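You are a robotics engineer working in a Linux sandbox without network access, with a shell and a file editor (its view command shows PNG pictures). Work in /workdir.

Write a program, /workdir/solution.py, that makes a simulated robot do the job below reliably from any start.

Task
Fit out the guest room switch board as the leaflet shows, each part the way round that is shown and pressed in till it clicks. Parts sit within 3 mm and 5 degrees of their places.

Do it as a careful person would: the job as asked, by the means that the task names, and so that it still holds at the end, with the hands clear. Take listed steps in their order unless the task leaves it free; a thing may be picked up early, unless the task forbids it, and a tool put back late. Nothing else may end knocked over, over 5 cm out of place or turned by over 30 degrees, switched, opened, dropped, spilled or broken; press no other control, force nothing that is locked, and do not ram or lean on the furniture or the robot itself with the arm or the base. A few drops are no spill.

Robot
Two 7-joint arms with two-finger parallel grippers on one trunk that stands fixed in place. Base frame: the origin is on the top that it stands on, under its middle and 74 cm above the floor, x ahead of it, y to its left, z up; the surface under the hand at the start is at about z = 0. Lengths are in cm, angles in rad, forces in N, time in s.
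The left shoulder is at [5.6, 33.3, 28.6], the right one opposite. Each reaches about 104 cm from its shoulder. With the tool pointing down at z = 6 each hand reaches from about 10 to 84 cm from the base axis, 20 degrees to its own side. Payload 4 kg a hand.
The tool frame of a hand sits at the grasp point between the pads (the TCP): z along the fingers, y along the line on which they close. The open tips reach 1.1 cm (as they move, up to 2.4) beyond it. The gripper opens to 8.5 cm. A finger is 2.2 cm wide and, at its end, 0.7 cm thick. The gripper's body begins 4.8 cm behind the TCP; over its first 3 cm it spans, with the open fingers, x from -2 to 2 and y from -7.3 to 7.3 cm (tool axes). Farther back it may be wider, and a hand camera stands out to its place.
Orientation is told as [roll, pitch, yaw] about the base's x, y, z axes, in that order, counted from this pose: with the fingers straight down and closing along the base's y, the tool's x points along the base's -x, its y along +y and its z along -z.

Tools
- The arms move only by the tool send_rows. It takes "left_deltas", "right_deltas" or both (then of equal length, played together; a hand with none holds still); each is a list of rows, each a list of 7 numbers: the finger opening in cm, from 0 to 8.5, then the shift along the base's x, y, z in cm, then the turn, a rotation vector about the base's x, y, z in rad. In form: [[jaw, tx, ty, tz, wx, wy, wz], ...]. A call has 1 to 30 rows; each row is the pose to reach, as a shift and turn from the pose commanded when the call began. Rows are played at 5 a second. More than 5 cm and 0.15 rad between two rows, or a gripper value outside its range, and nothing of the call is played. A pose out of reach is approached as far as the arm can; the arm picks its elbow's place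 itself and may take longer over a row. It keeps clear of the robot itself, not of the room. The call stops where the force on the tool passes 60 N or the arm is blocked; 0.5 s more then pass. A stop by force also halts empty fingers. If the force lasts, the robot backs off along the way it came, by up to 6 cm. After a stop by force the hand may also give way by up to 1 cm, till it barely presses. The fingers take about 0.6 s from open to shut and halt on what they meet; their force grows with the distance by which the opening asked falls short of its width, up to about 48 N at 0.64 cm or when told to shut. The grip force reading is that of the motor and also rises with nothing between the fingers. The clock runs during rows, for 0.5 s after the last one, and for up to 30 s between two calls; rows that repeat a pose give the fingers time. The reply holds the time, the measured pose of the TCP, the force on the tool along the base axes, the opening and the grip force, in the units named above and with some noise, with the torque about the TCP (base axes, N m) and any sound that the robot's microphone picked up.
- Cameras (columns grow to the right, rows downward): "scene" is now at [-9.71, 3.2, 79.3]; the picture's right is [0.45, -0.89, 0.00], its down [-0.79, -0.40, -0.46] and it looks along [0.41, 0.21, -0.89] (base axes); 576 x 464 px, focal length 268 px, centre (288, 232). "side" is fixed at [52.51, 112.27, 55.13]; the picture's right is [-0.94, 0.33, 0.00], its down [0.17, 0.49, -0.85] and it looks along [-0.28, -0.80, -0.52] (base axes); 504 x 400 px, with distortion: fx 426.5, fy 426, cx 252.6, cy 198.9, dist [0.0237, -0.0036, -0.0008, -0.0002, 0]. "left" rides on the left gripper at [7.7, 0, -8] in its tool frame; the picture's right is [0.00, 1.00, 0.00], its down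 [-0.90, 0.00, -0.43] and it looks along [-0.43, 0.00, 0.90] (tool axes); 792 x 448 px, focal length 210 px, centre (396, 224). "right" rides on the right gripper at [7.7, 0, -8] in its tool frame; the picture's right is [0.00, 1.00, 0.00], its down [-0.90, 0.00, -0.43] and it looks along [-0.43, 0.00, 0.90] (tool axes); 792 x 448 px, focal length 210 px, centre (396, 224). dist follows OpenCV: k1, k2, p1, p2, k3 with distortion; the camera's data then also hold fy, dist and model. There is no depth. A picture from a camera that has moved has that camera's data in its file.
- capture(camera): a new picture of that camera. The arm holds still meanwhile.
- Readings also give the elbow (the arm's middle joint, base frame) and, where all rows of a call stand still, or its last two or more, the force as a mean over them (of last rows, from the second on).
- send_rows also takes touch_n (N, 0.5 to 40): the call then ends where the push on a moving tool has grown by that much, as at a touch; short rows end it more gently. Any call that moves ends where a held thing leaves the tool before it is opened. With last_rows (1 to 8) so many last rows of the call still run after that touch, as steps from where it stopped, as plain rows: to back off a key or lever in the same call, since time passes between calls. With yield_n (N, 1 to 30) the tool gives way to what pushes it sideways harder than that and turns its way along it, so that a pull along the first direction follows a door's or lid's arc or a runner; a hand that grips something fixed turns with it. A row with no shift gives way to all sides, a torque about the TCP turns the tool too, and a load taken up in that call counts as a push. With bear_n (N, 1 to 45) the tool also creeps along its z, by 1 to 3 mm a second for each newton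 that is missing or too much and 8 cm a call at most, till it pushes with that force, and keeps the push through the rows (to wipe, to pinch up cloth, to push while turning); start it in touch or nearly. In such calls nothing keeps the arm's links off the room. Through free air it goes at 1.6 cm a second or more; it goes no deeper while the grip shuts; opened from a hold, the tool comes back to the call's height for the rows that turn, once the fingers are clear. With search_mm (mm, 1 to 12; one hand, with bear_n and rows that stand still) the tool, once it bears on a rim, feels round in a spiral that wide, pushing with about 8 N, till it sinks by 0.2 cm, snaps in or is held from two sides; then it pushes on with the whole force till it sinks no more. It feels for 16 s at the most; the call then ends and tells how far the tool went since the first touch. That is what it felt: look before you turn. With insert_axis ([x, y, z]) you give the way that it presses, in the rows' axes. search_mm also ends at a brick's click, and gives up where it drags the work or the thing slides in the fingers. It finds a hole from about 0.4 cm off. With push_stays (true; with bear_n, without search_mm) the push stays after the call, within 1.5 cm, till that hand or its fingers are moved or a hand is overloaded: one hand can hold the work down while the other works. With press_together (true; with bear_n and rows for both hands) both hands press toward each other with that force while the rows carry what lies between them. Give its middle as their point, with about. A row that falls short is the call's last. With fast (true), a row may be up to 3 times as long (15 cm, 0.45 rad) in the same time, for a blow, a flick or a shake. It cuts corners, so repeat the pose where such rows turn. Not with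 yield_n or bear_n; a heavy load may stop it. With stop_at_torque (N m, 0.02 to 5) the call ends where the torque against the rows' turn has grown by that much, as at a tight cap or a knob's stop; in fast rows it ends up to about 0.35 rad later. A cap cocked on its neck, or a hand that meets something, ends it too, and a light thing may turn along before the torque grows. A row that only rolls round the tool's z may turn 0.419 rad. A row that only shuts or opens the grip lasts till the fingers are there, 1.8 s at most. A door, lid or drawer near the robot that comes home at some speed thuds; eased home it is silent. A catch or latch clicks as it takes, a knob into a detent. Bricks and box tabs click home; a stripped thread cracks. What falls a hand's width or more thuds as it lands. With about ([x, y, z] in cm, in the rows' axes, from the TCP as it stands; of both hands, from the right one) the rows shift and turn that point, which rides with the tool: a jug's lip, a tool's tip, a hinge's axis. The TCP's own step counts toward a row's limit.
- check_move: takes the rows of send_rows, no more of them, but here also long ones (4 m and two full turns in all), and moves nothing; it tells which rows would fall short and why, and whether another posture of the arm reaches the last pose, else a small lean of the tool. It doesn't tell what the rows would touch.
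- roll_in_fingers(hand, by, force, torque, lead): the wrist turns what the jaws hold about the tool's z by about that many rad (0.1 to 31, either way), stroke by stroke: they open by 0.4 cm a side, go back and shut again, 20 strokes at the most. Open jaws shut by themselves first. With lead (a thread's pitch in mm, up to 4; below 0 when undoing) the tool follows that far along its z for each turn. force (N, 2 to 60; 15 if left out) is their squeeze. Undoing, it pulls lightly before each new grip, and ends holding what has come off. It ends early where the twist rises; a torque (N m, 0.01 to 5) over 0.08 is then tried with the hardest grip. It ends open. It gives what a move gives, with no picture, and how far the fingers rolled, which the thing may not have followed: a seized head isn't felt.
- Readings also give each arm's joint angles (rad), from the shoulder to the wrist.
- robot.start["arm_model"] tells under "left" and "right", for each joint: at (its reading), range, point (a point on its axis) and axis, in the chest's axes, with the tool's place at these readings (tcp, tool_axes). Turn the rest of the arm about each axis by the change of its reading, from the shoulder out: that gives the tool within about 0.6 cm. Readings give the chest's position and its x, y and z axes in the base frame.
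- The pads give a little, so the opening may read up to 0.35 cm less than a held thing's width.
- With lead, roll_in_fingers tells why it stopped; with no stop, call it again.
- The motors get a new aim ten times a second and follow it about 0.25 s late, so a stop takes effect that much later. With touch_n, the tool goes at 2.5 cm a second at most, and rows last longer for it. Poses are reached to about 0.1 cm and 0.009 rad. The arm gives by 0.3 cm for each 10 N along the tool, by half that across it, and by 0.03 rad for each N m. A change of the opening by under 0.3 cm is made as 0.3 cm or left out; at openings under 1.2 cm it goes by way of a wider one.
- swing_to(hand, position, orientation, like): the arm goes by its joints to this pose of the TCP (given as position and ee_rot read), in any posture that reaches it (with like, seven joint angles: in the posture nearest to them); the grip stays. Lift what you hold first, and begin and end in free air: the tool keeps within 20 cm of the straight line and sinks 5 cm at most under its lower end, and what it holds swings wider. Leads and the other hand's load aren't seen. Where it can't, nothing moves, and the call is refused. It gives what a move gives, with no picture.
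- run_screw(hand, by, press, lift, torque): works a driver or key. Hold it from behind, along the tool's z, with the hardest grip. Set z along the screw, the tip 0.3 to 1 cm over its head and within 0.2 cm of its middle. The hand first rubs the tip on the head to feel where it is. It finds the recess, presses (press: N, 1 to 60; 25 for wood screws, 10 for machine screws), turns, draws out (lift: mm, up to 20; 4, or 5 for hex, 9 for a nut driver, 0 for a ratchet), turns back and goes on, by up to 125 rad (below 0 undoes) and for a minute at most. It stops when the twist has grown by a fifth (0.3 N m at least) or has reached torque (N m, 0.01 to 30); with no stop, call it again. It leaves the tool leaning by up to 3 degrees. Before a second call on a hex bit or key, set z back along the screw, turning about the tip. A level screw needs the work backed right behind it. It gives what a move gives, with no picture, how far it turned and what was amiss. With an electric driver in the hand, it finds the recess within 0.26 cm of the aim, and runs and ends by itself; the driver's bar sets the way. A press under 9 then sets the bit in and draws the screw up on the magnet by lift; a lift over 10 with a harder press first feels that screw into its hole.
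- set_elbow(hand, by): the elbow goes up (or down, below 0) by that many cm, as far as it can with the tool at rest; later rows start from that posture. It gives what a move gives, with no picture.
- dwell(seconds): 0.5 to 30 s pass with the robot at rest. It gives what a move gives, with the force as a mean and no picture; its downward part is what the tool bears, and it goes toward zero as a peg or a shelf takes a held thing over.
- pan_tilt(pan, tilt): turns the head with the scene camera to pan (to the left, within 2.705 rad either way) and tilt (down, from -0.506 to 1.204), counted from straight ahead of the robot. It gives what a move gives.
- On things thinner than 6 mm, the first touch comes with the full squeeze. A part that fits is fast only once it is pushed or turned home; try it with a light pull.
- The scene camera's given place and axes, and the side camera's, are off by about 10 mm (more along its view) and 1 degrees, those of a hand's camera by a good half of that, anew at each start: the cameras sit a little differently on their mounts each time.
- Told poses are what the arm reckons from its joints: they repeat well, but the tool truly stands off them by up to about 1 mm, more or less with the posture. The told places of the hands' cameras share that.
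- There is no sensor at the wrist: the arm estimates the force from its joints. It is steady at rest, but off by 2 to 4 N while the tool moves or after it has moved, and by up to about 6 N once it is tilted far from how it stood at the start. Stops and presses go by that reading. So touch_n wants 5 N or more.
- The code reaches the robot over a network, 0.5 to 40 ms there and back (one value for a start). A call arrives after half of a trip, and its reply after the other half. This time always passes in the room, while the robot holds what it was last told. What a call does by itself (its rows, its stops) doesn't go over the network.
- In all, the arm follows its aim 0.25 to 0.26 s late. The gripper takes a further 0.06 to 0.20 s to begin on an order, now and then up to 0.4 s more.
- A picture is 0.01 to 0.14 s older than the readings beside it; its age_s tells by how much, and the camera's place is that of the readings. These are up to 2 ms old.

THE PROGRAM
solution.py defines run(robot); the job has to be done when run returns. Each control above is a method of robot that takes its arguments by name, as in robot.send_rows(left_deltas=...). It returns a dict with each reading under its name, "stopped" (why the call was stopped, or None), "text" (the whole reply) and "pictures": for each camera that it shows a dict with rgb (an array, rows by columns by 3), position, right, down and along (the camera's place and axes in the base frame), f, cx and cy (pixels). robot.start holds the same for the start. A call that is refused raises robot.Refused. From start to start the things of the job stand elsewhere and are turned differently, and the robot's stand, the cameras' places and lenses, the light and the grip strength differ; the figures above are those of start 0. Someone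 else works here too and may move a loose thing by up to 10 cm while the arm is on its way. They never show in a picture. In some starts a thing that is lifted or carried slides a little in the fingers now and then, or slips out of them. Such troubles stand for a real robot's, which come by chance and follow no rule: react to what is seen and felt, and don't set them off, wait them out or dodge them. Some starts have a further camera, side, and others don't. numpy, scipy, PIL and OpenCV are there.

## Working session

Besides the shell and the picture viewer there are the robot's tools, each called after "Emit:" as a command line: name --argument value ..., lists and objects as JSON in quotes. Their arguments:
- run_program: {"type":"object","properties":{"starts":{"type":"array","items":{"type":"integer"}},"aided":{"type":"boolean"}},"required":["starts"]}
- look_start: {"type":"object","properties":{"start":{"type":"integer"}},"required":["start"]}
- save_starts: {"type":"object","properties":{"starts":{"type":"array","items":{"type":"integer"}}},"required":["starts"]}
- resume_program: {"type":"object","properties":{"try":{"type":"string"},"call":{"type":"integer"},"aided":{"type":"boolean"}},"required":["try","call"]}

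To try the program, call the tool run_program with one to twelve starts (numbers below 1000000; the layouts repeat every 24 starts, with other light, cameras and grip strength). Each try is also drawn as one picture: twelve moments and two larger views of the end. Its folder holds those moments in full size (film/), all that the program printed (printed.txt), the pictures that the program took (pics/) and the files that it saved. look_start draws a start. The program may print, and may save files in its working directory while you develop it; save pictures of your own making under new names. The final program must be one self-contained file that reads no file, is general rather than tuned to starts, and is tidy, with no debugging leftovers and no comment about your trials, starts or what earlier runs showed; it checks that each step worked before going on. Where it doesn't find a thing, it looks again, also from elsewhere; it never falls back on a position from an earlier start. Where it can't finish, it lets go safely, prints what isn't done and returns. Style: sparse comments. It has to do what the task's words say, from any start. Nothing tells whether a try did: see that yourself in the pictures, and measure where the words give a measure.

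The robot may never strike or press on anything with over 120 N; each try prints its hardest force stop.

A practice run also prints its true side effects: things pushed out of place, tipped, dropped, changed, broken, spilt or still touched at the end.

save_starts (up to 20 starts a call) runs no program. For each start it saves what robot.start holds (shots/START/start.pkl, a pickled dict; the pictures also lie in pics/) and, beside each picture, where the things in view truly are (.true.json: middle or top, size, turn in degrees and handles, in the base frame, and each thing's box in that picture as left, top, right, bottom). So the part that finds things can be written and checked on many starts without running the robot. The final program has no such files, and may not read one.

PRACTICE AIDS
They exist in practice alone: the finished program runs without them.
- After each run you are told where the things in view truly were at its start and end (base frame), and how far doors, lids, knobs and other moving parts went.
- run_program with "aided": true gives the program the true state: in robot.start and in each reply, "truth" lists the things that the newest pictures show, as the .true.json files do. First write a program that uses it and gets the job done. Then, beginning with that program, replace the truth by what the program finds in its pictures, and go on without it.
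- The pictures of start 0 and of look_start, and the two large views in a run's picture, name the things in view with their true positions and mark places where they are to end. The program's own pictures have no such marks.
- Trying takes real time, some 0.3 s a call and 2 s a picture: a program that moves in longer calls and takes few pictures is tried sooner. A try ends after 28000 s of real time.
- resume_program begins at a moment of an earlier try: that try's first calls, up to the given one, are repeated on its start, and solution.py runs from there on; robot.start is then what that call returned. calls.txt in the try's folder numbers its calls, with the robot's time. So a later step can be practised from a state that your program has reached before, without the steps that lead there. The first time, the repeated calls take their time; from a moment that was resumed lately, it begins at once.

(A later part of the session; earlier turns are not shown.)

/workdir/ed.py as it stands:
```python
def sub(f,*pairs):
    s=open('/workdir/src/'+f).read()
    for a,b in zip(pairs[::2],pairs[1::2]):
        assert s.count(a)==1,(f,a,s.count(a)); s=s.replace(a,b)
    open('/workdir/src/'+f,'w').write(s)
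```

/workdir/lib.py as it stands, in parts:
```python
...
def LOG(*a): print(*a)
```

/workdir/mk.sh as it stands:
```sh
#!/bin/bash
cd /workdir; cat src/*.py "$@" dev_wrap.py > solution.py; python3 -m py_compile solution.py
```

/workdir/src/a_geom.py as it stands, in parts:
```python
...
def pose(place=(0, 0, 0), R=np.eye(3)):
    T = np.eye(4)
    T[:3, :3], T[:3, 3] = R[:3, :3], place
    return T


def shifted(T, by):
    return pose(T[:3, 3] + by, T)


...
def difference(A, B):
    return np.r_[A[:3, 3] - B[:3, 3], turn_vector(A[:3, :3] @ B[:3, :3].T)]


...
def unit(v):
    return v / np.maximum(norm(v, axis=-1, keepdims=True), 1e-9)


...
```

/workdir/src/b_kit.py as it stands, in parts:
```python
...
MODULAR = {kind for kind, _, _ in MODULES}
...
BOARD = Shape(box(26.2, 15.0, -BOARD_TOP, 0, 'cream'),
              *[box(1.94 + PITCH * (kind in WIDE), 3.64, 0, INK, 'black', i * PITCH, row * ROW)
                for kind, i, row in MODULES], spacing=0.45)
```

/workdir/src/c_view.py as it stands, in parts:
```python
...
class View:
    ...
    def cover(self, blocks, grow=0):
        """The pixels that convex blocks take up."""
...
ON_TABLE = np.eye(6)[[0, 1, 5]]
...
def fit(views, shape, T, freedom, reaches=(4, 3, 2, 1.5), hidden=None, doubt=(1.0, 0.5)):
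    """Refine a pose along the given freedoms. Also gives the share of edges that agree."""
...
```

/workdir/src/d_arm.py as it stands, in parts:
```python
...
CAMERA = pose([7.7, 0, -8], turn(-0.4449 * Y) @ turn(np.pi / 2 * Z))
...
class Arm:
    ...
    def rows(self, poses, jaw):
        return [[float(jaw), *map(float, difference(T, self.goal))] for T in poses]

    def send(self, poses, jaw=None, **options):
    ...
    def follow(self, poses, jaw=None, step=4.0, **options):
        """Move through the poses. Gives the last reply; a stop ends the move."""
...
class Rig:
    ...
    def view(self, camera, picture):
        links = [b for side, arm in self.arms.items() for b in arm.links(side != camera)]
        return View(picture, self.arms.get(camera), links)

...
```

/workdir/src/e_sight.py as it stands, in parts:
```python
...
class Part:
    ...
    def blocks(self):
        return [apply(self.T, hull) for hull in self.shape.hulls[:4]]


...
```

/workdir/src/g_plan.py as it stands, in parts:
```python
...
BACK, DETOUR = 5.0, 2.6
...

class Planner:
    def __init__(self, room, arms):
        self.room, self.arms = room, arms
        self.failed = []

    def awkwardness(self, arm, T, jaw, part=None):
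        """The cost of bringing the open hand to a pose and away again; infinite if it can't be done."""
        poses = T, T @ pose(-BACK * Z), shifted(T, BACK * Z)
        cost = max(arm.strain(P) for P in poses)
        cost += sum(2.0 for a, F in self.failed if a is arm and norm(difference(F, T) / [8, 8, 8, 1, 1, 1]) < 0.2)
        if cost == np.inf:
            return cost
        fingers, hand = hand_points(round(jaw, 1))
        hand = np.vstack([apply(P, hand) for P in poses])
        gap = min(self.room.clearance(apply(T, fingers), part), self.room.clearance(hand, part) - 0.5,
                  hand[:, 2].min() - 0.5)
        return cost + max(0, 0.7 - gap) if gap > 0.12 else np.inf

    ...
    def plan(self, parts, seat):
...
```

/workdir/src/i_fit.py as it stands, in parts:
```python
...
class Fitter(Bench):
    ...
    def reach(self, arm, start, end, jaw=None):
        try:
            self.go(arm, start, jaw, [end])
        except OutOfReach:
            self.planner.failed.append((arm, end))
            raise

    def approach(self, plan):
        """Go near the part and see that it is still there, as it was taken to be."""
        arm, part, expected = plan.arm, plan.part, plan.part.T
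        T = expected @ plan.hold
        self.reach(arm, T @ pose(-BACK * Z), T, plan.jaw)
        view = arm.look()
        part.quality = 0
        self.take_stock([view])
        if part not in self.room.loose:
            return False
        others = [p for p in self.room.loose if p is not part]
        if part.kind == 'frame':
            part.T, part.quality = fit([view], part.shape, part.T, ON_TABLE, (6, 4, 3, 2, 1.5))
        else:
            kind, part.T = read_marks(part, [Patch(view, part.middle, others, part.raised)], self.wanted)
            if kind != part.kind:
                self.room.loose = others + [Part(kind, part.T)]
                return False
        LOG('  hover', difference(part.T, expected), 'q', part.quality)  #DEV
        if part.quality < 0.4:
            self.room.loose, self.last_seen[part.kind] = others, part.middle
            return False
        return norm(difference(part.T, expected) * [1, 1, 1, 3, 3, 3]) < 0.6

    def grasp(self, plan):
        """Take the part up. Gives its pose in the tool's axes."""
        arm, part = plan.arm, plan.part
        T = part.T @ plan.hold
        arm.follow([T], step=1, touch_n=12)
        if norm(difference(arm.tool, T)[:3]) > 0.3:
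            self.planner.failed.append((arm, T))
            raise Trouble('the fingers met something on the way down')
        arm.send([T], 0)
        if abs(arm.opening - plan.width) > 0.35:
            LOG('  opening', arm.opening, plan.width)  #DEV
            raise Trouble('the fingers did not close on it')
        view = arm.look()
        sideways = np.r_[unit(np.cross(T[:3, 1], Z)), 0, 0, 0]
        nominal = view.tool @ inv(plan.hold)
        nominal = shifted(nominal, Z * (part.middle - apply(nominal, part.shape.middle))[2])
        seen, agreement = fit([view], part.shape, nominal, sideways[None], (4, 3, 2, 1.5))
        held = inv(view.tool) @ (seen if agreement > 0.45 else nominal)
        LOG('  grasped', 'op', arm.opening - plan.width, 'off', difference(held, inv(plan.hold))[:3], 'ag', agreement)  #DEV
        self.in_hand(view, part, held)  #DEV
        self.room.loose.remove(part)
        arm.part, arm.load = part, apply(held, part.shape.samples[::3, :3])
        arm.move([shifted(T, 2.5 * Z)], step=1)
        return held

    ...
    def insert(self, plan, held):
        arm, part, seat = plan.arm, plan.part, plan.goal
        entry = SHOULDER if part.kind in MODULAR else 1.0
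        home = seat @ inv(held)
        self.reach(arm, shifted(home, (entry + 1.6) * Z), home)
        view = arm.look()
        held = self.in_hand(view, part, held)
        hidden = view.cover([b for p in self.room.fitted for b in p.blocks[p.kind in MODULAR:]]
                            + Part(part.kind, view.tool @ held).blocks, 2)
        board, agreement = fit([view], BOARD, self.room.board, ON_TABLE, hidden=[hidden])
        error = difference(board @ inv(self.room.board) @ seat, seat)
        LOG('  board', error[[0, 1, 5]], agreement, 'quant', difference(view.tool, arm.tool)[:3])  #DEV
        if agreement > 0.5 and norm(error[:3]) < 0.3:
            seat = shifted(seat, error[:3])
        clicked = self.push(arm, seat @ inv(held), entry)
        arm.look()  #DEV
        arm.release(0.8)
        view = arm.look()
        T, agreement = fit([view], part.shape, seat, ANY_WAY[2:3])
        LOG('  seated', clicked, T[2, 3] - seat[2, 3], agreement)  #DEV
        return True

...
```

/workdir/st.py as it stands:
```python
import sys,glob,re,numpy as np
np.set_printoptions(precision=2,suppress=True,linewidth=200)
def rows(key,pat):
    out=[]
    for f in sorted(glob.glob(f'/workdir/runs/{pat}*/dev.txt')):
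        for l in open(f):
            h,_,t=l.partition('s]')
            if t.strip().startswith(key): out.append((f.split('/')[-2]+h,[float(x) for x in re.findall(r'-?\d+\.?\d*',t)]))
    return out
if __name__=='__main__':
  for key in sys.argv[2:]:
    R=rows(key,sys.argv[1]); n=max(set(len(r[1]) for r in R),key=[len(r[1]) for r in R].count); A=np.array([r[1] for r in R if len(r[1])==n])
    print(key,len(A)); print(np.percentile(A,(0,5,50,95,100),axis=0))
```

```bash
cd /workdir && python3 - <<'E'
from ed import sub
sub('d_arm.py','''        return [[float(jaw), *map(float, difference(T, self.goal))] for T in poses]
''','''        rows, last = [], np.zeros(3)
        for T in poses:
            step = difference(T, self.goal)
            last = min(step[3:], step[3:] - 2 * np.pi * unit(step[3:]), key=lambda v: norm(v - last))
            rows.append(np.r_[jaw, step[:3], last].tolist())
        return rows
''')
sub('g_plan.py',"poses = T, T @ pose(-BACK * Z), shifted(T, BACK * Z)","poses = *way_in(T), shifted(T, BACK * Z)",
'''class Planner:''','''def way_in(T):
    """A pose from which the camera overlooks a grasp, one just short of the grasp, and the grasp."""
    short = T @ pose(-BACK * Z)
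    return shifted(short, Z * max(0, 14.5 - (short @ CAMERA)[2, 3])), short, T


class Planner:''')
sub('i_fit.py',"self.reach(arm, T @ pose(-BACK * Z), T, plan.jaw)","self.reach(arm, way_in(T)[0], T, plan.jaw)",
"        arm.follow([T], step=1, touch_n=12)\n","        arm.follow(way_in(T)[1:], step=1, touch_n=12)\n",
'''        hidden = view.cover([b for p in self.room.fitted for b in p.blocks[p.kind in MODULAR:]]
                            + Part(part.kind, view.tool @ held).blocks, 2)
        board, agreement = fit([view], BOARD, self.room.board, ON_TABLE, hidden=[hidden])
        error = difference(board @ inv(self.room.board) @ seat, seat)
        LOG('  board', error[[0, 1, 5]], agreement, 'quant', difference(view.tool, arm.tool)[:3])  #DEV
        if agreement > 0.5 and norm(error[:3]) < 0.3:
            seat = shifted(seat, error[:3])
''','')
E
./mk.sh; python3 t2.py | grep -c NONE
```

```text
0
```

Emit:
run_program --starts '[2,3,10,15,22,29]'

```text
start 2: the program ran to its end; ended at 1829 s after 1293 calls; force stops 0; side effects: none; picture: runs/011_start2/film.png
truly, at the start (base frame, cm): neon indicator middle [49.8, 60.6, 1.2], turned 149.0 degrees; rocker switch middle [34.2, 61.8, 1.4], turned 112.0 degrees; rocker switch middle [36.8, 55.9, 1.4], turned 180.0 degrees; rocker switch middle [14.8, 41.3, 1.4], turned -3.0 degrees; rocker switch middle [50.3, 50.7, 1.4], turned 16.0 degrees; rocker switch middle [14.4, 24.5, 1.4], turned 13.0 degrees; rocker switch middle [46.8, 70.0, 1.4], turned -4.0 degrees; rocker switch middle [36.3, 46.0, 1.4], turned -175.0 degrees; rocker switch middle [12.5, 67.0, 1.4], turned 113.0 degrees; grey fuse holder middle [16.4, 33.4, 1.4], turned -33.0 degrees; fan regulator middle [45.2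, 26.7, 1.8], turned -77.0 degrees; blue chime switch middle [23.6, 51.1, 1.4], turned 33.0 degrees; three-pin outlet middle [31.1, 55.4, 1.4], turned -79.0 degrees; black aerial outlet middle [31.9, 69.7, 1.4], turned -132.0 degrees; three-pin outlet middle [46.4, 14.5, 1.4], turned -62.0 degrees; brown fan knob middle [15.2, 4.1, 0.7], turned -106.0 degrees
truly, at the end (base frame, cm): neon indicator middle [49.8, 60.6, 1.2], turned 149.0 degrees; rocker switch middle [33.6, 22.0, 3.4], turned -90.0 degrees; rocker switch middle [33.6, 14.6, 3.4], turned -90.0 degrees; rocker switch middle [33.6, 29.3, 3.4], turned -90.0 degrees; rocker switch middle [33.6, 17.1, 3.4], turned -90.0 degrees; rocker switch middle [33.6, 26.9, 3.4], turned -90.0 degrees; rocker switch middle [33.6, 19.5, 3.4], turned -90.0 degrees; rocker switch middle [33.6, 12.2, 3.4], turned -90.0 degrees; rocker switch middle [33.6, 24.4, 3.4], turned -90.0 degrees; grey fuse holder middle [26.4, 31.8, 3.4], turned -90.0 degrees; fan regulator middle [33.7, 33.0, 5.6], turned -90.0 degrees; blue chime switch middle [23.6, 51.1, 1.4], turned 33.0 degrees; three-pin outlet middle [26.4, 13.4, 3.4], turned -90.0 degrees; black aerial outlet middle [31.9, 69.7, 1.4], turned -132.0 degrees; three-pin outlet middle [26.4, 20.8, 3.4], turned -90.0 degrees; brown fan knob middle [15.2, 4.1, 0.7], turned -106.0 degrees
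regulator: it is nowhere in sight; trying again
regulator: it is nowhere in sight; trying again
regulator: it is nowhere in sight; trying again
regulator: it is nowhere in sight; trying again
regulator: it is nowhere in sight; trying again
regulator: it is nowhere in sight; trying again
regulator: it is nowhere in sight; trying again
regulator: it is nowhere in sight; trying again
regulator: it is nowhere in sight; trying again
regulator: it is nowhere in sight; trying again
regulator: it is nowhere in sight; trying again
regulator: it is nowhere in sight; trying again
regulator: it is nowhere in sight; trying again
regulator: it is nowhere in sight; trying again
Stopped: the regulator could not be fitted. Not fitted: regulator, aerial, chime, carrier, lens, knob, frame.

start 3: the program ran to its end; ended at 857 s after 676 calls; force stops 0; side effects: none; picture: runs/011_start3/film.png
truly, at the start (base frame, cm): neon indicator middle [28.5, 64.8, 1.2], turned 34.0 degrees; rocker switch middle [36.4, 55.8, 1.4], turned 108.0 degrees; rocker switch middle [47.2, 42.8, 1.4], turned 176.0 degrees; rocker switch middle [16.1, 29.6, 1.4], turned -114.0 degrees; rocker switch middle [24.5, 50.4, 1.4], turned -35.0 degrees; rocker switch middle [5.8, 67.4, 1.4], turned -145.0 degrees; rocker switch middle [14.9, 73.8, 1.4], turned 16.0 degrees; rocker switch middle [29.4, 76.7, 1.4], turned 66.0 degrees; rocker switch middle [48.4, 76.3, 1.4], turned 153.0 degrees; grey fuse holder middle [17.1, 43.9, 1.4], turned 131.0 degrees; fan regulator middle [19.6, 36.3, 1.8], turned 9.0 degrees; blue chime switch middle [9.2, 55.8, 1.4], turned -57.0 degrees; three-pin outlet middle [46.4, 25.5, 1.4], turned 109.0 degrees; black aerial outlet middle [51.1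, 56.7, 1.4], turned -75.0 degrees; three-pin outlet middle [37.6, 47.9, 1.4], turned -142.0 degrees; brown fan knob middle [15.9, 19.1, 0.7], turned -166.0 degrees
truly, at the end (base frame, cm): neon indicator middle [33.6, 36.8, 3.7], turned 90.0 degrees; rocker switch middle [33.6, 17.2, 3.4], turned -90.0 degrees; rocker switch middle [33.6, 19.6, 3.4], turned -90.0 degrees; rocker switch middle [33.6, 34.3, 3.4], turned -90.0 degrees; rocker switch middle [33.6, 31.9, 3.4], turned -90.0 degrees; rocker switch middle [33.6, 27.0, 3.4], turned -90.0 degrees; rocker switch middle [33.6, 24.5, 3.4], turned -90.0 degrees; rocker switch middle [33.6, 22.1, 3.4], turned -90.0 degrees; rocker switch middle [33.6, 29.4, 3.4], turned -90.0 degrees; grey fuse holder middle [26.4, 36.8, 3.4], turned 90.0 degrees; fan regulator middle [26.4, 33.1, 3.8], turned -90.0 degrees; blue chime switch middle [26.4, 29.4, 3.4], turned -91.0 degrees; three-pin outlet middle [26.4, 25.8, 3.4], turned -90.0 degrees; black aerial outlet middle [26.4, 22.1, 3.4], turned -90.0 degrees; three-pin outlet middle [26.4, 18.4, 3.4], turned -90.0 degrees; brown fan knob middle [15.9, 19.1, 0.7], turned -166.0 degrees
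neon: the place is out of reach; trying again
neon: the place is out of reach; trying again
neon: the place is out of reach; trying again
neon: the place is out of reach; trying again
neon: the place is out of reach; trying again
neon: the place is out of reach; trying again
neon: the place is out of reach; trying again
Stopped: the carrier could not be fitted. Not fitted: carrier, lens, knob, frame.

start 10: the program ran to its end; ended at 1333 s after 1163 calls; force stops 0; side effects: none; picture: runs/011_start10/film.png
truly, at the start (base frame, cm): neon indicator middle [38.6, 59.9, 1.2], turned 113.0 degrees; rocker switch middle [11.9, 66.2, 1.4], turned 157.0 degrees; rocker switch middle [11.5, 80.6, 1.4], turned -117.0 degrees; rocker switch middle [49.2, 61.7, 1.4], turned 41.0 degrees; rocker switch middle [31.8, 68.2, 1.4], turned 5.0 degrees; rocker switch middle [7.7, 48.8, 1.4], turned 167.0 degrees; rocker switch middle [19.2, 37.9, 1.4], turned -81.0 degrees; rocker switch middle [12.4, 41.9, 1.4], turned 117.0 degrees; rocker switch middle [44.3, 72.5, 1.4], turned -131.0 degrees; grey fuse holder middle [30.0, 55.9, 1.4], turned -129.0 degrees; fan regulator middle [44.0, 30.6, 1.8], turned 49.0 degrees; blue chime switch middle [30.5, 79.9, 1.4], turned -34.0 degrees; three-pin outlet middle [40.8, 42.2, 1.4], turned 26.0 degrees; black aerial outlet middle [46.3, 51.7, 1.4], turned 10.0 degrees; three-pin outlet middle [49.2, 2.5, 1.4], turned 92.0 degrees; brown fan knob middle [39.8, 12.8, 0.7], turned 24.0 degrees
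truly, at the end (base frame, cm): neon indicator middle [33.6, 41.8, 3.7], turned 90.0 degrees; rocker switch middle [33.6, 27.1, 3.4], turned -90.0 degrees; rocker switch middle [33.6, 22.2, 3.4], turned -90.0 degrees; rocker switch middle [33.6, 32.0, 3.4], turned -90.0 degrees; rocker switch middle [33.6, 24.6, 3.4], turned -90.0 degrees; rocker switch middle [33.6, 34.4, 3.4], turned -90.0 degrees; rocker switch middle [33.6, 36.9, 3.4], turned -90.0 degrees; rocker switch middle [33.6, 39.3, 3.4], turned -90.0 degrees; rocker switch middle [33.6, 29.5, 3.4], turned -90.0 degrees; grey fuse holder middle [26.4, 41.8, 3.4], turned -90.0 degrees; fan regulator middle [26.4, 38.1, 4.0], turned -90.0 degrees; blue chime switch middle [26.4, 34.4, 3.4], turned -90.0 degrees; three-pin outlet middle [26.4, 23.4, 3.4], turned -91.0 degrees; black aerial outlet middle [26.4, 27.1, 3.4], turned 90.0 degrees; three-pin outlet middle [26.4, 30.8, 3.4], turned -90.0 degrees; brown fan knob middle [26.4, 38.1, 5.7], turned 72.0 degrees
outlet: stopped in row 4 (left hand): the held thing left the tool; the commanded pose is now the measured one; trying again
frame: stopped in row 20 (left hand): the arm was blocked; the commanded pose is now the measured one; trying again
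frame: it is nowhere in sight; trying again
frame: it is nowhere in sight; trying again
frame: it is nowhere in sight; trying again
frame: it is nowhere in sight; trying again
frame: it is nowhere in sight; trying again
frame: it is nowhere in sight; trying again
frame: it is nowhere in sight; trying again
frame: it is nowhere in sight; trying again
frame: it is nowhere in sight; trying again
frame: it is nowhere in sight; trying again
frame: it is nowhere in sight; trying again
frame: it is nowhere in sight; trying again
frame: it is nowhere in sight; trying again
Stopped: the frame could not be fitted. Not fitted: frame.

start 15: the program ran to its end; ended at 757 s after 593 calls; force stops 0; side effects: none; picture: runs/011_start15/film.png
truly, at the start (base frame, cm): neon indicator middle [41.9, 75.8, 1.2], turned 164.0 degrees; rocker switch middle [36.2, 54.0, 1.4], turned -168.0 degrees; rocker switch middle [-1.2, 59.2, 1.4], turned 85.0 degrees; rocker switch middle [34.2, 61.2, 1.4], turned -96.0 degrees; rocker switch middle [44.3, 64.1, 1.4], turned 180.0 degrees; rocker switch middle [48.7, 79.9, 1.4], turned 11.0 degrees; rocker switch middle [20.1, 87.7, 1.4], turned -93.0 degrees; rocker switch middle [41.9, 56.7, 1.4], turned 146.0 degrees; rocker switch middle [8.1, 62.4, 1.4], turned 13.0 degrees; grey fuse holder middle [19.1, 72.4, 1.4], turned 169.0 degrees; fan regulator middle [24.5, 60.5, 1.8], turned 88.0 degrees; blue chime switch middle [23.7, 78.0, 1.4], turned 92.0 degrees; three-pin outlet middle [34.9, 69.2, 1.4], turned 68.0 degrees; black aerial outlet middle [5.4, 43.2, 1.4], turned 56.0 degrees; three-pin outlet middle [38.0, 34.9, 1.4], turned 8.0 degrees; brown fan knob middle [12.2, 43.8, 0.7], turned -68.0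 degrees
truly, at the end (base frame, cm): neon indicator middle [28.7, 46.8, 3.7], turned 90.0 degrees; rocker switch middle [28.6, 34.5, 3.4], turned -90.0 degrees; rocker switch middle [28.6, 41.9, 3.4], turned -90.0 degrees; rocker switch middle [28.6, 29.6, 3.4], turned -90.0 degrees; rocker switch middle [28.6, 27.2, 3.4], turned -90.0 degrees; rocker switch middle [28.6, 44.3, 3.4], turned -90.0 degrees; rocker switch middle [28.6, 39.4, 3.4], turned -90.0 degrees; rocker switch middle [28.6, 32.1, 3.4], turned -90.0 degrees; rocker switch middle [28.6, 37.0, 3.4], turned -90.0 degrees; grey fuse holder middle [21.4, 46.8, 3.4], turned 90.0 degrees; fan regulator middle [21.4, 43.1, 3.8], turned -90.0 degrees; blue chime switch middle [21.4, 39.4, 3.4], turned -90.0 degrees; three-pin outlet middle [21.4, 28.4, 3.4], turned -90.0 degrees; black aerial outlet middle [21.4, 32.1, 3.4], turned -90.0 degrees; three-pin outlet middle [21.4, 35.8, 3.4], turned -90.0 degrees; brown fan knob middle [21.6, 42.5, 6.1], turned -76.0 degrees

start 22: the program ran to its end; ended at 936 s after 730 calls; force stops 0; side effects: none; picture: runs/011_start22/film.png
truly, at the start (base frame, cm): neon indicator middle [35.4, 43.1, 1.2], turned -100.0 degrees; rocker switch middle [45.4, 59.3, 1.4], turned -20.0 degrees; rocker switch middle [12.1, 23.3, 1.4], turned -87.0 degrees; rocker switch middle [3.8, 20.3, 1.4], turned 52.0 degrees; rocker switch middle [38.4, 32.5, 1.4], turned -146.0 degrees; rocker switch middle [42.5, 49.9, 1.4], turned 5.0 degrees; rocker switch middle [32.2, 35.7, 1.4], turned -100.0 degrees; rocker switch middle [26.8, 45.5, 1.4], turned -23.0 degrees; grey fuse holder middle [20.5, 32.4, 1.4], turned 123.0 degrees; fan regulator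 middle [42.0, 12.6, 1.8], turned -37.0 degrees; blue chime switch middle [13.0, 61.4, 1.4], turned 104.0 degrees; three-pin outlet middle [40.3, 21.2, 1.4], turned -64.0 degrees; black aerial outlet middle [21.6, 41.1, 1.4], turned -16.0 degrees; three-pin outlet middle [10.5, 4.9, 1.4], turned -21.0 degrees; brown fan knob middle [40.8, 5.6, 0.7], turned -133.0 degrees; red lens middle [38.3, -3.3, 0.6], turned -35.0 degrees
truly, at the end (base frame, cm): neon indicator middle [36.7, 43.3, 1.2], turned -112.0 degrees; rocker switch middle [28.6, 9.6, 3.4], turned -90.0 degrees; rocker switch middle [28.6, 19.4, 3.4], turned -90.0 degrees; rocker switch middle [28.6, 17.0, 3.4], turned -90.0 degrees; rocker switch middle [3.5, 15.9, 1.4], turned -166.0 degrees; rocker switch middle [28.6, 7.2, 3.4], turned -90.0 degrees; rocker switch middle [28.6, 14.5, 3.4], turned -90.0 degrees; rocker switch middle [28.6, 12.1, 3.4], turned -90.0 degrees; rocker switch middle [28.6, 21.9, 3.4], turned -90.0 degrees; grey fuse holder middle [20.5, 32.4, 1.4], turned 123.0 degrees; fan regulator middle [42.0, 12.6, 1.8], turned -37.0 degrees; blue chime switch middle [13.0, 61.4, 1.4], turned 104.0 degrees; three-pin outlet middle [40.3, 21.2, 1.4], turned -64.0 degrees; black aerial outlet middle [21.6, 41.1, 1.4], turned -16.0 degrees; three-pin outlet middle [10.5, 4.9, 1.4], turned -21.0 degrees; brown fan knob middle [40.8, 5.6, 0.7], turned -133.0 degrees
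rocker: stopped in row 13 (right hand): the held thing left the tool; the commanded pose is now the measured one; trying again
rocker: stopped in row 4 (left hand): the held thing left the tool; the commanded pose is now the measured one; trying again
rocker: the place is out of reach; trying again
rocker: the place is out of reach; trying again
rocker: the place is out of reach; trying again
rocker: the place is out of reach; trying again
rocker: the place is out of reach; trying again
rocker: it is nowhere in sight; trying again
rocker: it is nowhere in sight; trying again
rocker: it is nowhere in sight; trying again
rocker: it is nowhere in sight; trying again
rocker: it is nowhere in sight; trying again
rocker: it is nowhere in sight; trying again
Stopped: the rocker could not be fitted. Not fitted: rocker, neon, outlet, outlet, fuse holder, regulator, aerial, chime, carrier, lens, knob, frame.

start 29: the program ran to its end; ended at 997 s after 762 calls; force stops 0; side effects: none; picture: runs/011_start29/film.png
truly, at the start (base frame, cm): neon indicator middle [20.7, 44.1, 1.2], turned 128.0 degrees; rocker switch middle [32.3, 61.6, 1.4], turned 168.0 degrees; rocker switch middle [28.1, 40.1, 1.4], turned -153.0 degrees; rocker switch middle [41.1, 24.4, 1.4], turned -24.0 degrees; rocker switch middle [39.5, 18.1, 1.4], turned 123.0 degrees; rocker switch middle [15.5, 61.2, 1.4], turned -20.0 degrees; rocker switch middle [38.6, 30.3, 1.4], turned 71.0 degrees; rocker switch middle [1.9, 42.6, 1.4], turned 153.0 degrees; rocker switch middle [30.0, 33.3, 1.4], turned -168.0 degrees; grey fuse holder middle [36.2, 53.2, 1.4], turned 165.0 degrees; fan regulator middle [29.2, 49.0, 1.8], turned 180.0 degrees; blue chime switch middle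 [49.7, 52.7, 1.4], turned -151.0 degrees; three-pin outlet middle [5.8, 21.8, 1.4], turned -98.0 degrees; black aerial outlet middle [42.9, 45.0, 1.4], turned 2.0 degrees; three-pin outlet middle [40.9, 8.3, 1.4], turned -61.0 degrees; brown fan knob middle [8.6, 1.1, 0.7], turned -142.0 degrees
truly, at the end (base frame, cm): neon indicator middle [28.6, 26.8, 3.7], turned 90.0 degrees; rocker switch middle [28.6, 17.0, 3.4], turned -90.0 degrees; rocker switch middle [28.6, 19.4, 3.4], turned -90.0 degrees; rocker switch middle [28.6, 9.6, 3.4], turned -90.0 degrees; rocker switch middle [28.6, 7.2, 3.4], turned -90.0 degrees; rocker switch middle [28.6, 14.5, 3.4], turned -90.0 degrees; rocker switch middle [28.6, 12.1, 3.4], turned -90.0 degrees; rocker switch middle [28.6, 21.9, 3.4], turned -90.0 degrees; rocker switch middle [28.6, 24.3, 3.4], turned -90.0 degrees; grey fuse holder middle [21.4, 26.8, 3.4], turned 90.0 degrees; fan regulator middle [21.4, 23.1, 3.8], turned -90.0 degrees; blue chime switch middle [21.4, 19.4, 3.4], turned -90.0 degrees; three-pin outlet middle [21.4, 8.4, 3.4], turned -90.0 degrees; black aerial outlet middle [21.4, 12.1, 3.4], turned -90.0 degrees; three-pin outlet middle [21.4, 15.8, 3.4], turned -90.0 degrees; brown fan knob middle [8.6, 1.1, 0.7], turned -142.0 degrees
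neon: the place is out of reach; trying again
outlet: the fingers did not close on it; trying again
carrier: the place is out of reach; trying again
carrier: the place is out of reach; trying again
carrier: the place is out of reach; trying again
carrier: the arm fell short; trying again
carrier: the arm fell short; trying again
carrier: the place is out of reach; trying again
Stopped: the carrier could not be fitted. Not fitted: carrier, lens, knob, frame.
```

```bash
cd /workdir
echo == 2; grep -n -E 'PLAN|gone|new|search|stock|TROUBLE' runs/011_start2/dev.txt | grep -v 'PLAN rocker' | head -9 | cut -c1-160; grep -A9 'PLAN neon' runs/011_start2/dev.txt | head -12 | cut -c1-170
echo == 3; grep -E 'PLAN (neon|carr)|check_move|no route' runs/011_start3/dev.txt | cut -c1-190 | sed -n '1,7p'; grep -A30 -m1 'PLAN carrier' runs/011_start3/dev.txt | cut -c1-150 | head -22
```

```text
== 2
3:[72 p21 85s] stock {'regulator': 1} 19
13:[99 p27 137s]   new aerial [36.4  55.98  1.65] [ 0.   -0.28 -0.96] 0.327
31:[145 p37 193s]   gone aerial [36.4  55.98  1.65]
72:[264 p61 342s] PLAN neon left direct cost 0.836 at [44.93 27.96  1.74] tilt [0. 0.] jaw 5.86
73:[267 p62 344s]   new neon [45.4  25.47  1.74] [0. 0. 1.] 0.835
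75:[267 p62 344s] PLAN neon left direct cost 0.366 at [45.4  25.47  1.74] tilt [0. 0.] jaw 5.86
76:[270 p63 348s]   new neon [44.88 27.85  1.74] [0. 0. 1.] 0.722
83:[284 p67 364s] PLAN outlet right direct cost 0.396 at [46.39 14.53  1.46] tilt [0. 0.] jaw 5.86
84:[291 p68 379s]   gone neon [44.88 27.85  1.74]
[264 p61 342s] PLAN neon left direct cost 0.836 at [44.93 27.96  1.74] tilt [0. 0.] jaw 5.86
[267 p62 344s]   new neon [45.4  25.47  1.74] [0. 0. 1.] 0.835
[267 p62 344s]   hover [-0.09 -0.1   0.    0.    0.    0.01] q 0.316
[267 p62 344s] PLAN neon left direct cost 0.366 at [45.4  25.47  1.74] tilt [0. 0.] jaw 5.86
[270 p63 348s]   new neon [44.88 27.85  1.74] [0. 0. 1.] 0.722
[270 p63 348s]   hover [0.01 0.01 0.   0.   0.   0.01] q 0.632
[273 p64 355s]   grasped op 0.05 off [ 0.02 -0.    0.04] ag 0.5
[273 p64 355s]   inhand [ 0.13 -0.11 -0.18 -0.06 -0.02 -0.04] ag 0.5 px 2.774
[277 p65 358s]   inhand [ 0.02 -0.05  0.01 -0.02  0.   -0.03] ag 0.561 px 1.252
[280 p65 361s]   push False [(1.8, 3), (1.79, 18)] side [-0.01 -0.07] [-2.  -1.1]
[284 p67 364s]   seated False -0.226 0.301
[284 p67 364s] PLAN outlet right direct cost 0.396 at [46.39 14.53  1.46] tilt [0. 0.] jaw 5.86
== 3
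[268 p64 336s] PLAN neon left [40.72 61.  ] cost 4.477 at [28.46 64.66  1.15] tilt [0. 0.] jaw 5.86
[282 p67 356s] PLAN neon left [39. 61.] cost 4.395 at [39.   61.    1.15] tilt [42. 40.] jaw 5.86
[297 p70 380s] PLAN neon left direct cost 0.41 at [39.   61.    1.74] tilt [0. 0.] jaw 5.86
[297 p70 380s]   no route
[297 p70 380s]   no route
[297 p70 380s]   no route
[297 p70 380s]   no route
[478 p105 594s] PLAN carrier left [38.53 48.07] cost 4.897 at [41.87 13.54  0.73] tilt [0. 0.] jaw 4.54
[482 p106 601s]   hover [-0.01  0.04  0.    0.    0.    0.02] q 0.888
[485 p107 605s]   grasped op 0.05 off [ 0.03  0.   -0.07] ag 0.6
[485 p107 605s]   inhand [-0.04 -0.03 -0.04 -0.07 -0.1  -0.03] ag 0.691 px 1.363
[489 p108 609s]   inhand [-0.2  -0.03  0.2   0.04 -0.1   0.03] ag 0.814 px 0.805
[490 p108 611s]   set down [0.   0.05 0.01] [1.2 1.2 1.3]
[492 p108 613s] PLAN carrier left [38.53 48.07] cost 4.62 at [38.   49.    0.73] tilt [0. 0.] jaw 4.54
[495 p109 619s]   hover [-0.03  0.06  0.   -0.    0.   -0.01] q 0.806
[498 p110 623s]   grasped op 0.05 off [-0.02  0.   -0.01] ag 0.65
[498 p110 623s]   inhand [-0.07 -0.09  0.06 -0.01 -0.08 -0.01] ag 0.677 px 1.763
[502 p111 626s]   inhand [-0.18  0.01  0.19 -0.04 -0.1  -0.03] ag 0.77 px 0.829
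[503 p111 628s]   set down [ 0.04  0.01 -0.  ] [1.2 0.1 2.4]
[505 p111 630s] PLAN carrier left [38.53 48.07] cost 4.62 at [38.   49.    0.73] tilt [0. 0.] jaw 4.54
[508 p112 636s]   hover [ 0.01  0.01  0.   -0.   -0.    0.01] q 0.857
[511 p113 640s]   grasped op 0.05 off [ 0.    0.   -0.03] ag 0.383
[511 p113 640s]   inhand [-0.15 -0.05  0.21 -0.   -0.11  0.  ] ag 0.629 px 1.444
[515 p114 643s]   inhand [-0.16  0.04  0.29 -0.05  0.08 -0.04] ag 0.877 px 1.018
[516 p114 645s]   set down [-0.01 -0.01  0.02] [ 0.  -0.6  1.2]
[518 p114 647s] PLAN carrier left [38.53 48.07] cost 4.62 at [38.   49.    0.73] tilt [0. 0.] jaw 4.54
[521 p115 652s]   hover [-0.03  0.03  0.   -0.   -0.    0.01] q 0.837
[524 p116 656s]   grasped op 0.05 off [ 0.03  0.   -0.03] ag 0.533
[524 p116 656s]   inhand [-0.08 -0.07  0.09  0.02 -0.09  0.02] ag 0.629 px 1.332
```

```bash
cd /workdir && for s in 10 15; do echo == $s; grep -A70 -m1 'PLAN carrier' runs/011_start$s/dev.txt | grep -E 'PLAN|push|seated|TROUBLE|grasped' | grep -v nowhere | cut -c1-210 | tail -17; done
```

```text
== 10
[515 p116 644s] PLAN carrier left [24. 56.] cost 5.076 at [14.   16.    0.73] tilt [35. 55.] jaw 4.54
[526 p118 667s]   grasped op 0.06 off [-0.11  0.    0.08] ag 0.737
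[536 p119 687s] PLAN carrier left direct cost 0.735 at [24.   56.    1.07] tilt [14. 14.] jaw 4.54
[542 p121 697s]   grasped op 0.06 off [-0.06 -0.    0.05] ag 0.574
[551 p122 704s]   push True [(0.9, 0), (0.62, 6), (0.52, 11), (0.11, 14)] side [0.04 0.06] [1.8 2.1]
[555 p124 707s]   seated True -0.046 0.762
[555 p124 707s] PLAN lens right direct cost 1.366 at [ 6.57 22.13  0.56] tilt [21. 21.] jaw 2.886
[563 p126 720s]   grasped op 0.114 off [-0.03  0.   -0.01] ag 0.882
[577 p127 738s]   push True [(0.8, 0), (0.52, -1), (0.11, 0), (0.09, 4), (-0.0, 15)] side [ 0.05 -0.02] [-3.  -8.1]
[581 p129 741s]   seated True -0.106 0.761
[581 p129 741s] PLAN knob left direct cost 0.729 at [39.67 12.63  0.68] tilt [14. 14.] jaw 4.011
[590 p131 759s]   grasped op -0.051 off [ 0.02 -0.    0.06] ag 0.286
[601 p132 768s]   push True [(0.8, 0), (0.45, 0), (0.14, 7), (0.14, 12), (0.12, 29), (-0.34, 40)] side [ 0.03 -0.04] [-1.6 -3.7]
[605 p134 771s]   seated True -0.192 0.596
[605 p134 771s] PLAN frame left direct cost 1.286 at [22.66 -4.66  0.43] tilt [0. 0.] jaw 3.425
[611 p136 780s]   grasped op -0.025 off [-0.01 -0.   -0.04] ag 0.628
[614 p136 786s] TROUBLE frame stopped in row 20 (left hand): the arm was blocked; the commanded pose is now the measured one
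== 15
[492 p113 638s]   grasped op 0.06 off [-0.12  0.    0.01] ag 0.684
[500 p114 651s] PLAN carrier left direct cost 0.722 at [33.   60.    1.07] tilt [14. 14.] jaw 4.54
[508 p116 666s]   grasped op 0.06 off [-0.06 -0.   -0.01] ag 0.593
[517 p117 673s]   push True [(0.83, 0), (0.6, 7), (0.54, 11), (0.05, 15)] side [0.05 0.01] [1.4 0.8]
[521 p119 676s]   seated True 0.001 0.85
[521 p119 676s] PLAN lens left direct cost 0.555 at [40.62 14.88  0.56] tilt [0. 0.] jaw 2.886
[527 p121 684s]   grasped op 0.124 off [-0.02  0.    0.02] ag 0.867
[535 p122 692s]   push True [(0.84, 0), (0.41, 0), (0.05, 1)] side [0.04 0.08] [1.  3.2]
[539 p124 694s]   seated True -0.008 0.674
[539 p124 694s] PLAN knob left direct cost 1.699 at [12.22 43.88  0.68] tilt [28. 28.] jaw 4.011
[545 p126 702s]   grasped op -0.011 off [ 0.18 -0.   -0.14] ag 0.7
[552 p127 707s]   push False [(0.86, 0), (0.86, 15)] side [-0.05 -0.  ] [-0.4  1.4]
[556 p129 710s]   seated False 0.01 0.396
[556 p129 710s] PLAN frame right direct cost 1.131 at [24.22 -1.36  0.43] tilt [0. 0.] jaw 3.425
[564 p131 720s]   grasped op -0.025 off [0.   0.   0.06] ag 0.316
[576 p132 731s]   push False [(0.8, 0), (0.37, 0), (0.05, 1), (-0.05, 8), (-0.06, 17), (-0.06, 30), (-0.08, 43)] side [0.07 0.09] [ -3.  -12.7]
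[580 p134 735s]   seated False 0.141 0.479
```

```bash
cd /workdir && ls && wc -l src/*.py && cat mk.sh && cat ed.py
```

```text
__pycache__
cal0.py
d2.py
dev_wrap.py
dims.py
ed.py
geo.py
lib.py
mk.sh
mount0.pkl
pics
runs
shots
solution.py
src
st.py
start0
t0.py
t1.py
t2.py
tr.py
v
x1.py
x2.py
xlib.py
xt.py
  142 src/a_geom.py
   61 src/b_kit.py
  179 src/c_view.py
  239 src/d_arm.py
  326 src/e_sight.py
  100 src/f_room.py
  182 src/g_plan.py
  159 src/h_job.py
  201 src/i_fit.py
 1589 total
#!/bin/bash
cd /workdir; cat src/*.py "$@" dev_wrap.py > solution.py; python3 -m py_compile solution.py
def sub(f,*pairs):
    s=open('/workdir/src/'+f).read()
    for a,b in zip(pairs[::2],pairs[1::2]):
        assert s.count(a)==1,(f,a,s.count(a)); s=s.replace(a,b)
    open('/workdir/src/'+f,'w').write(s)
```

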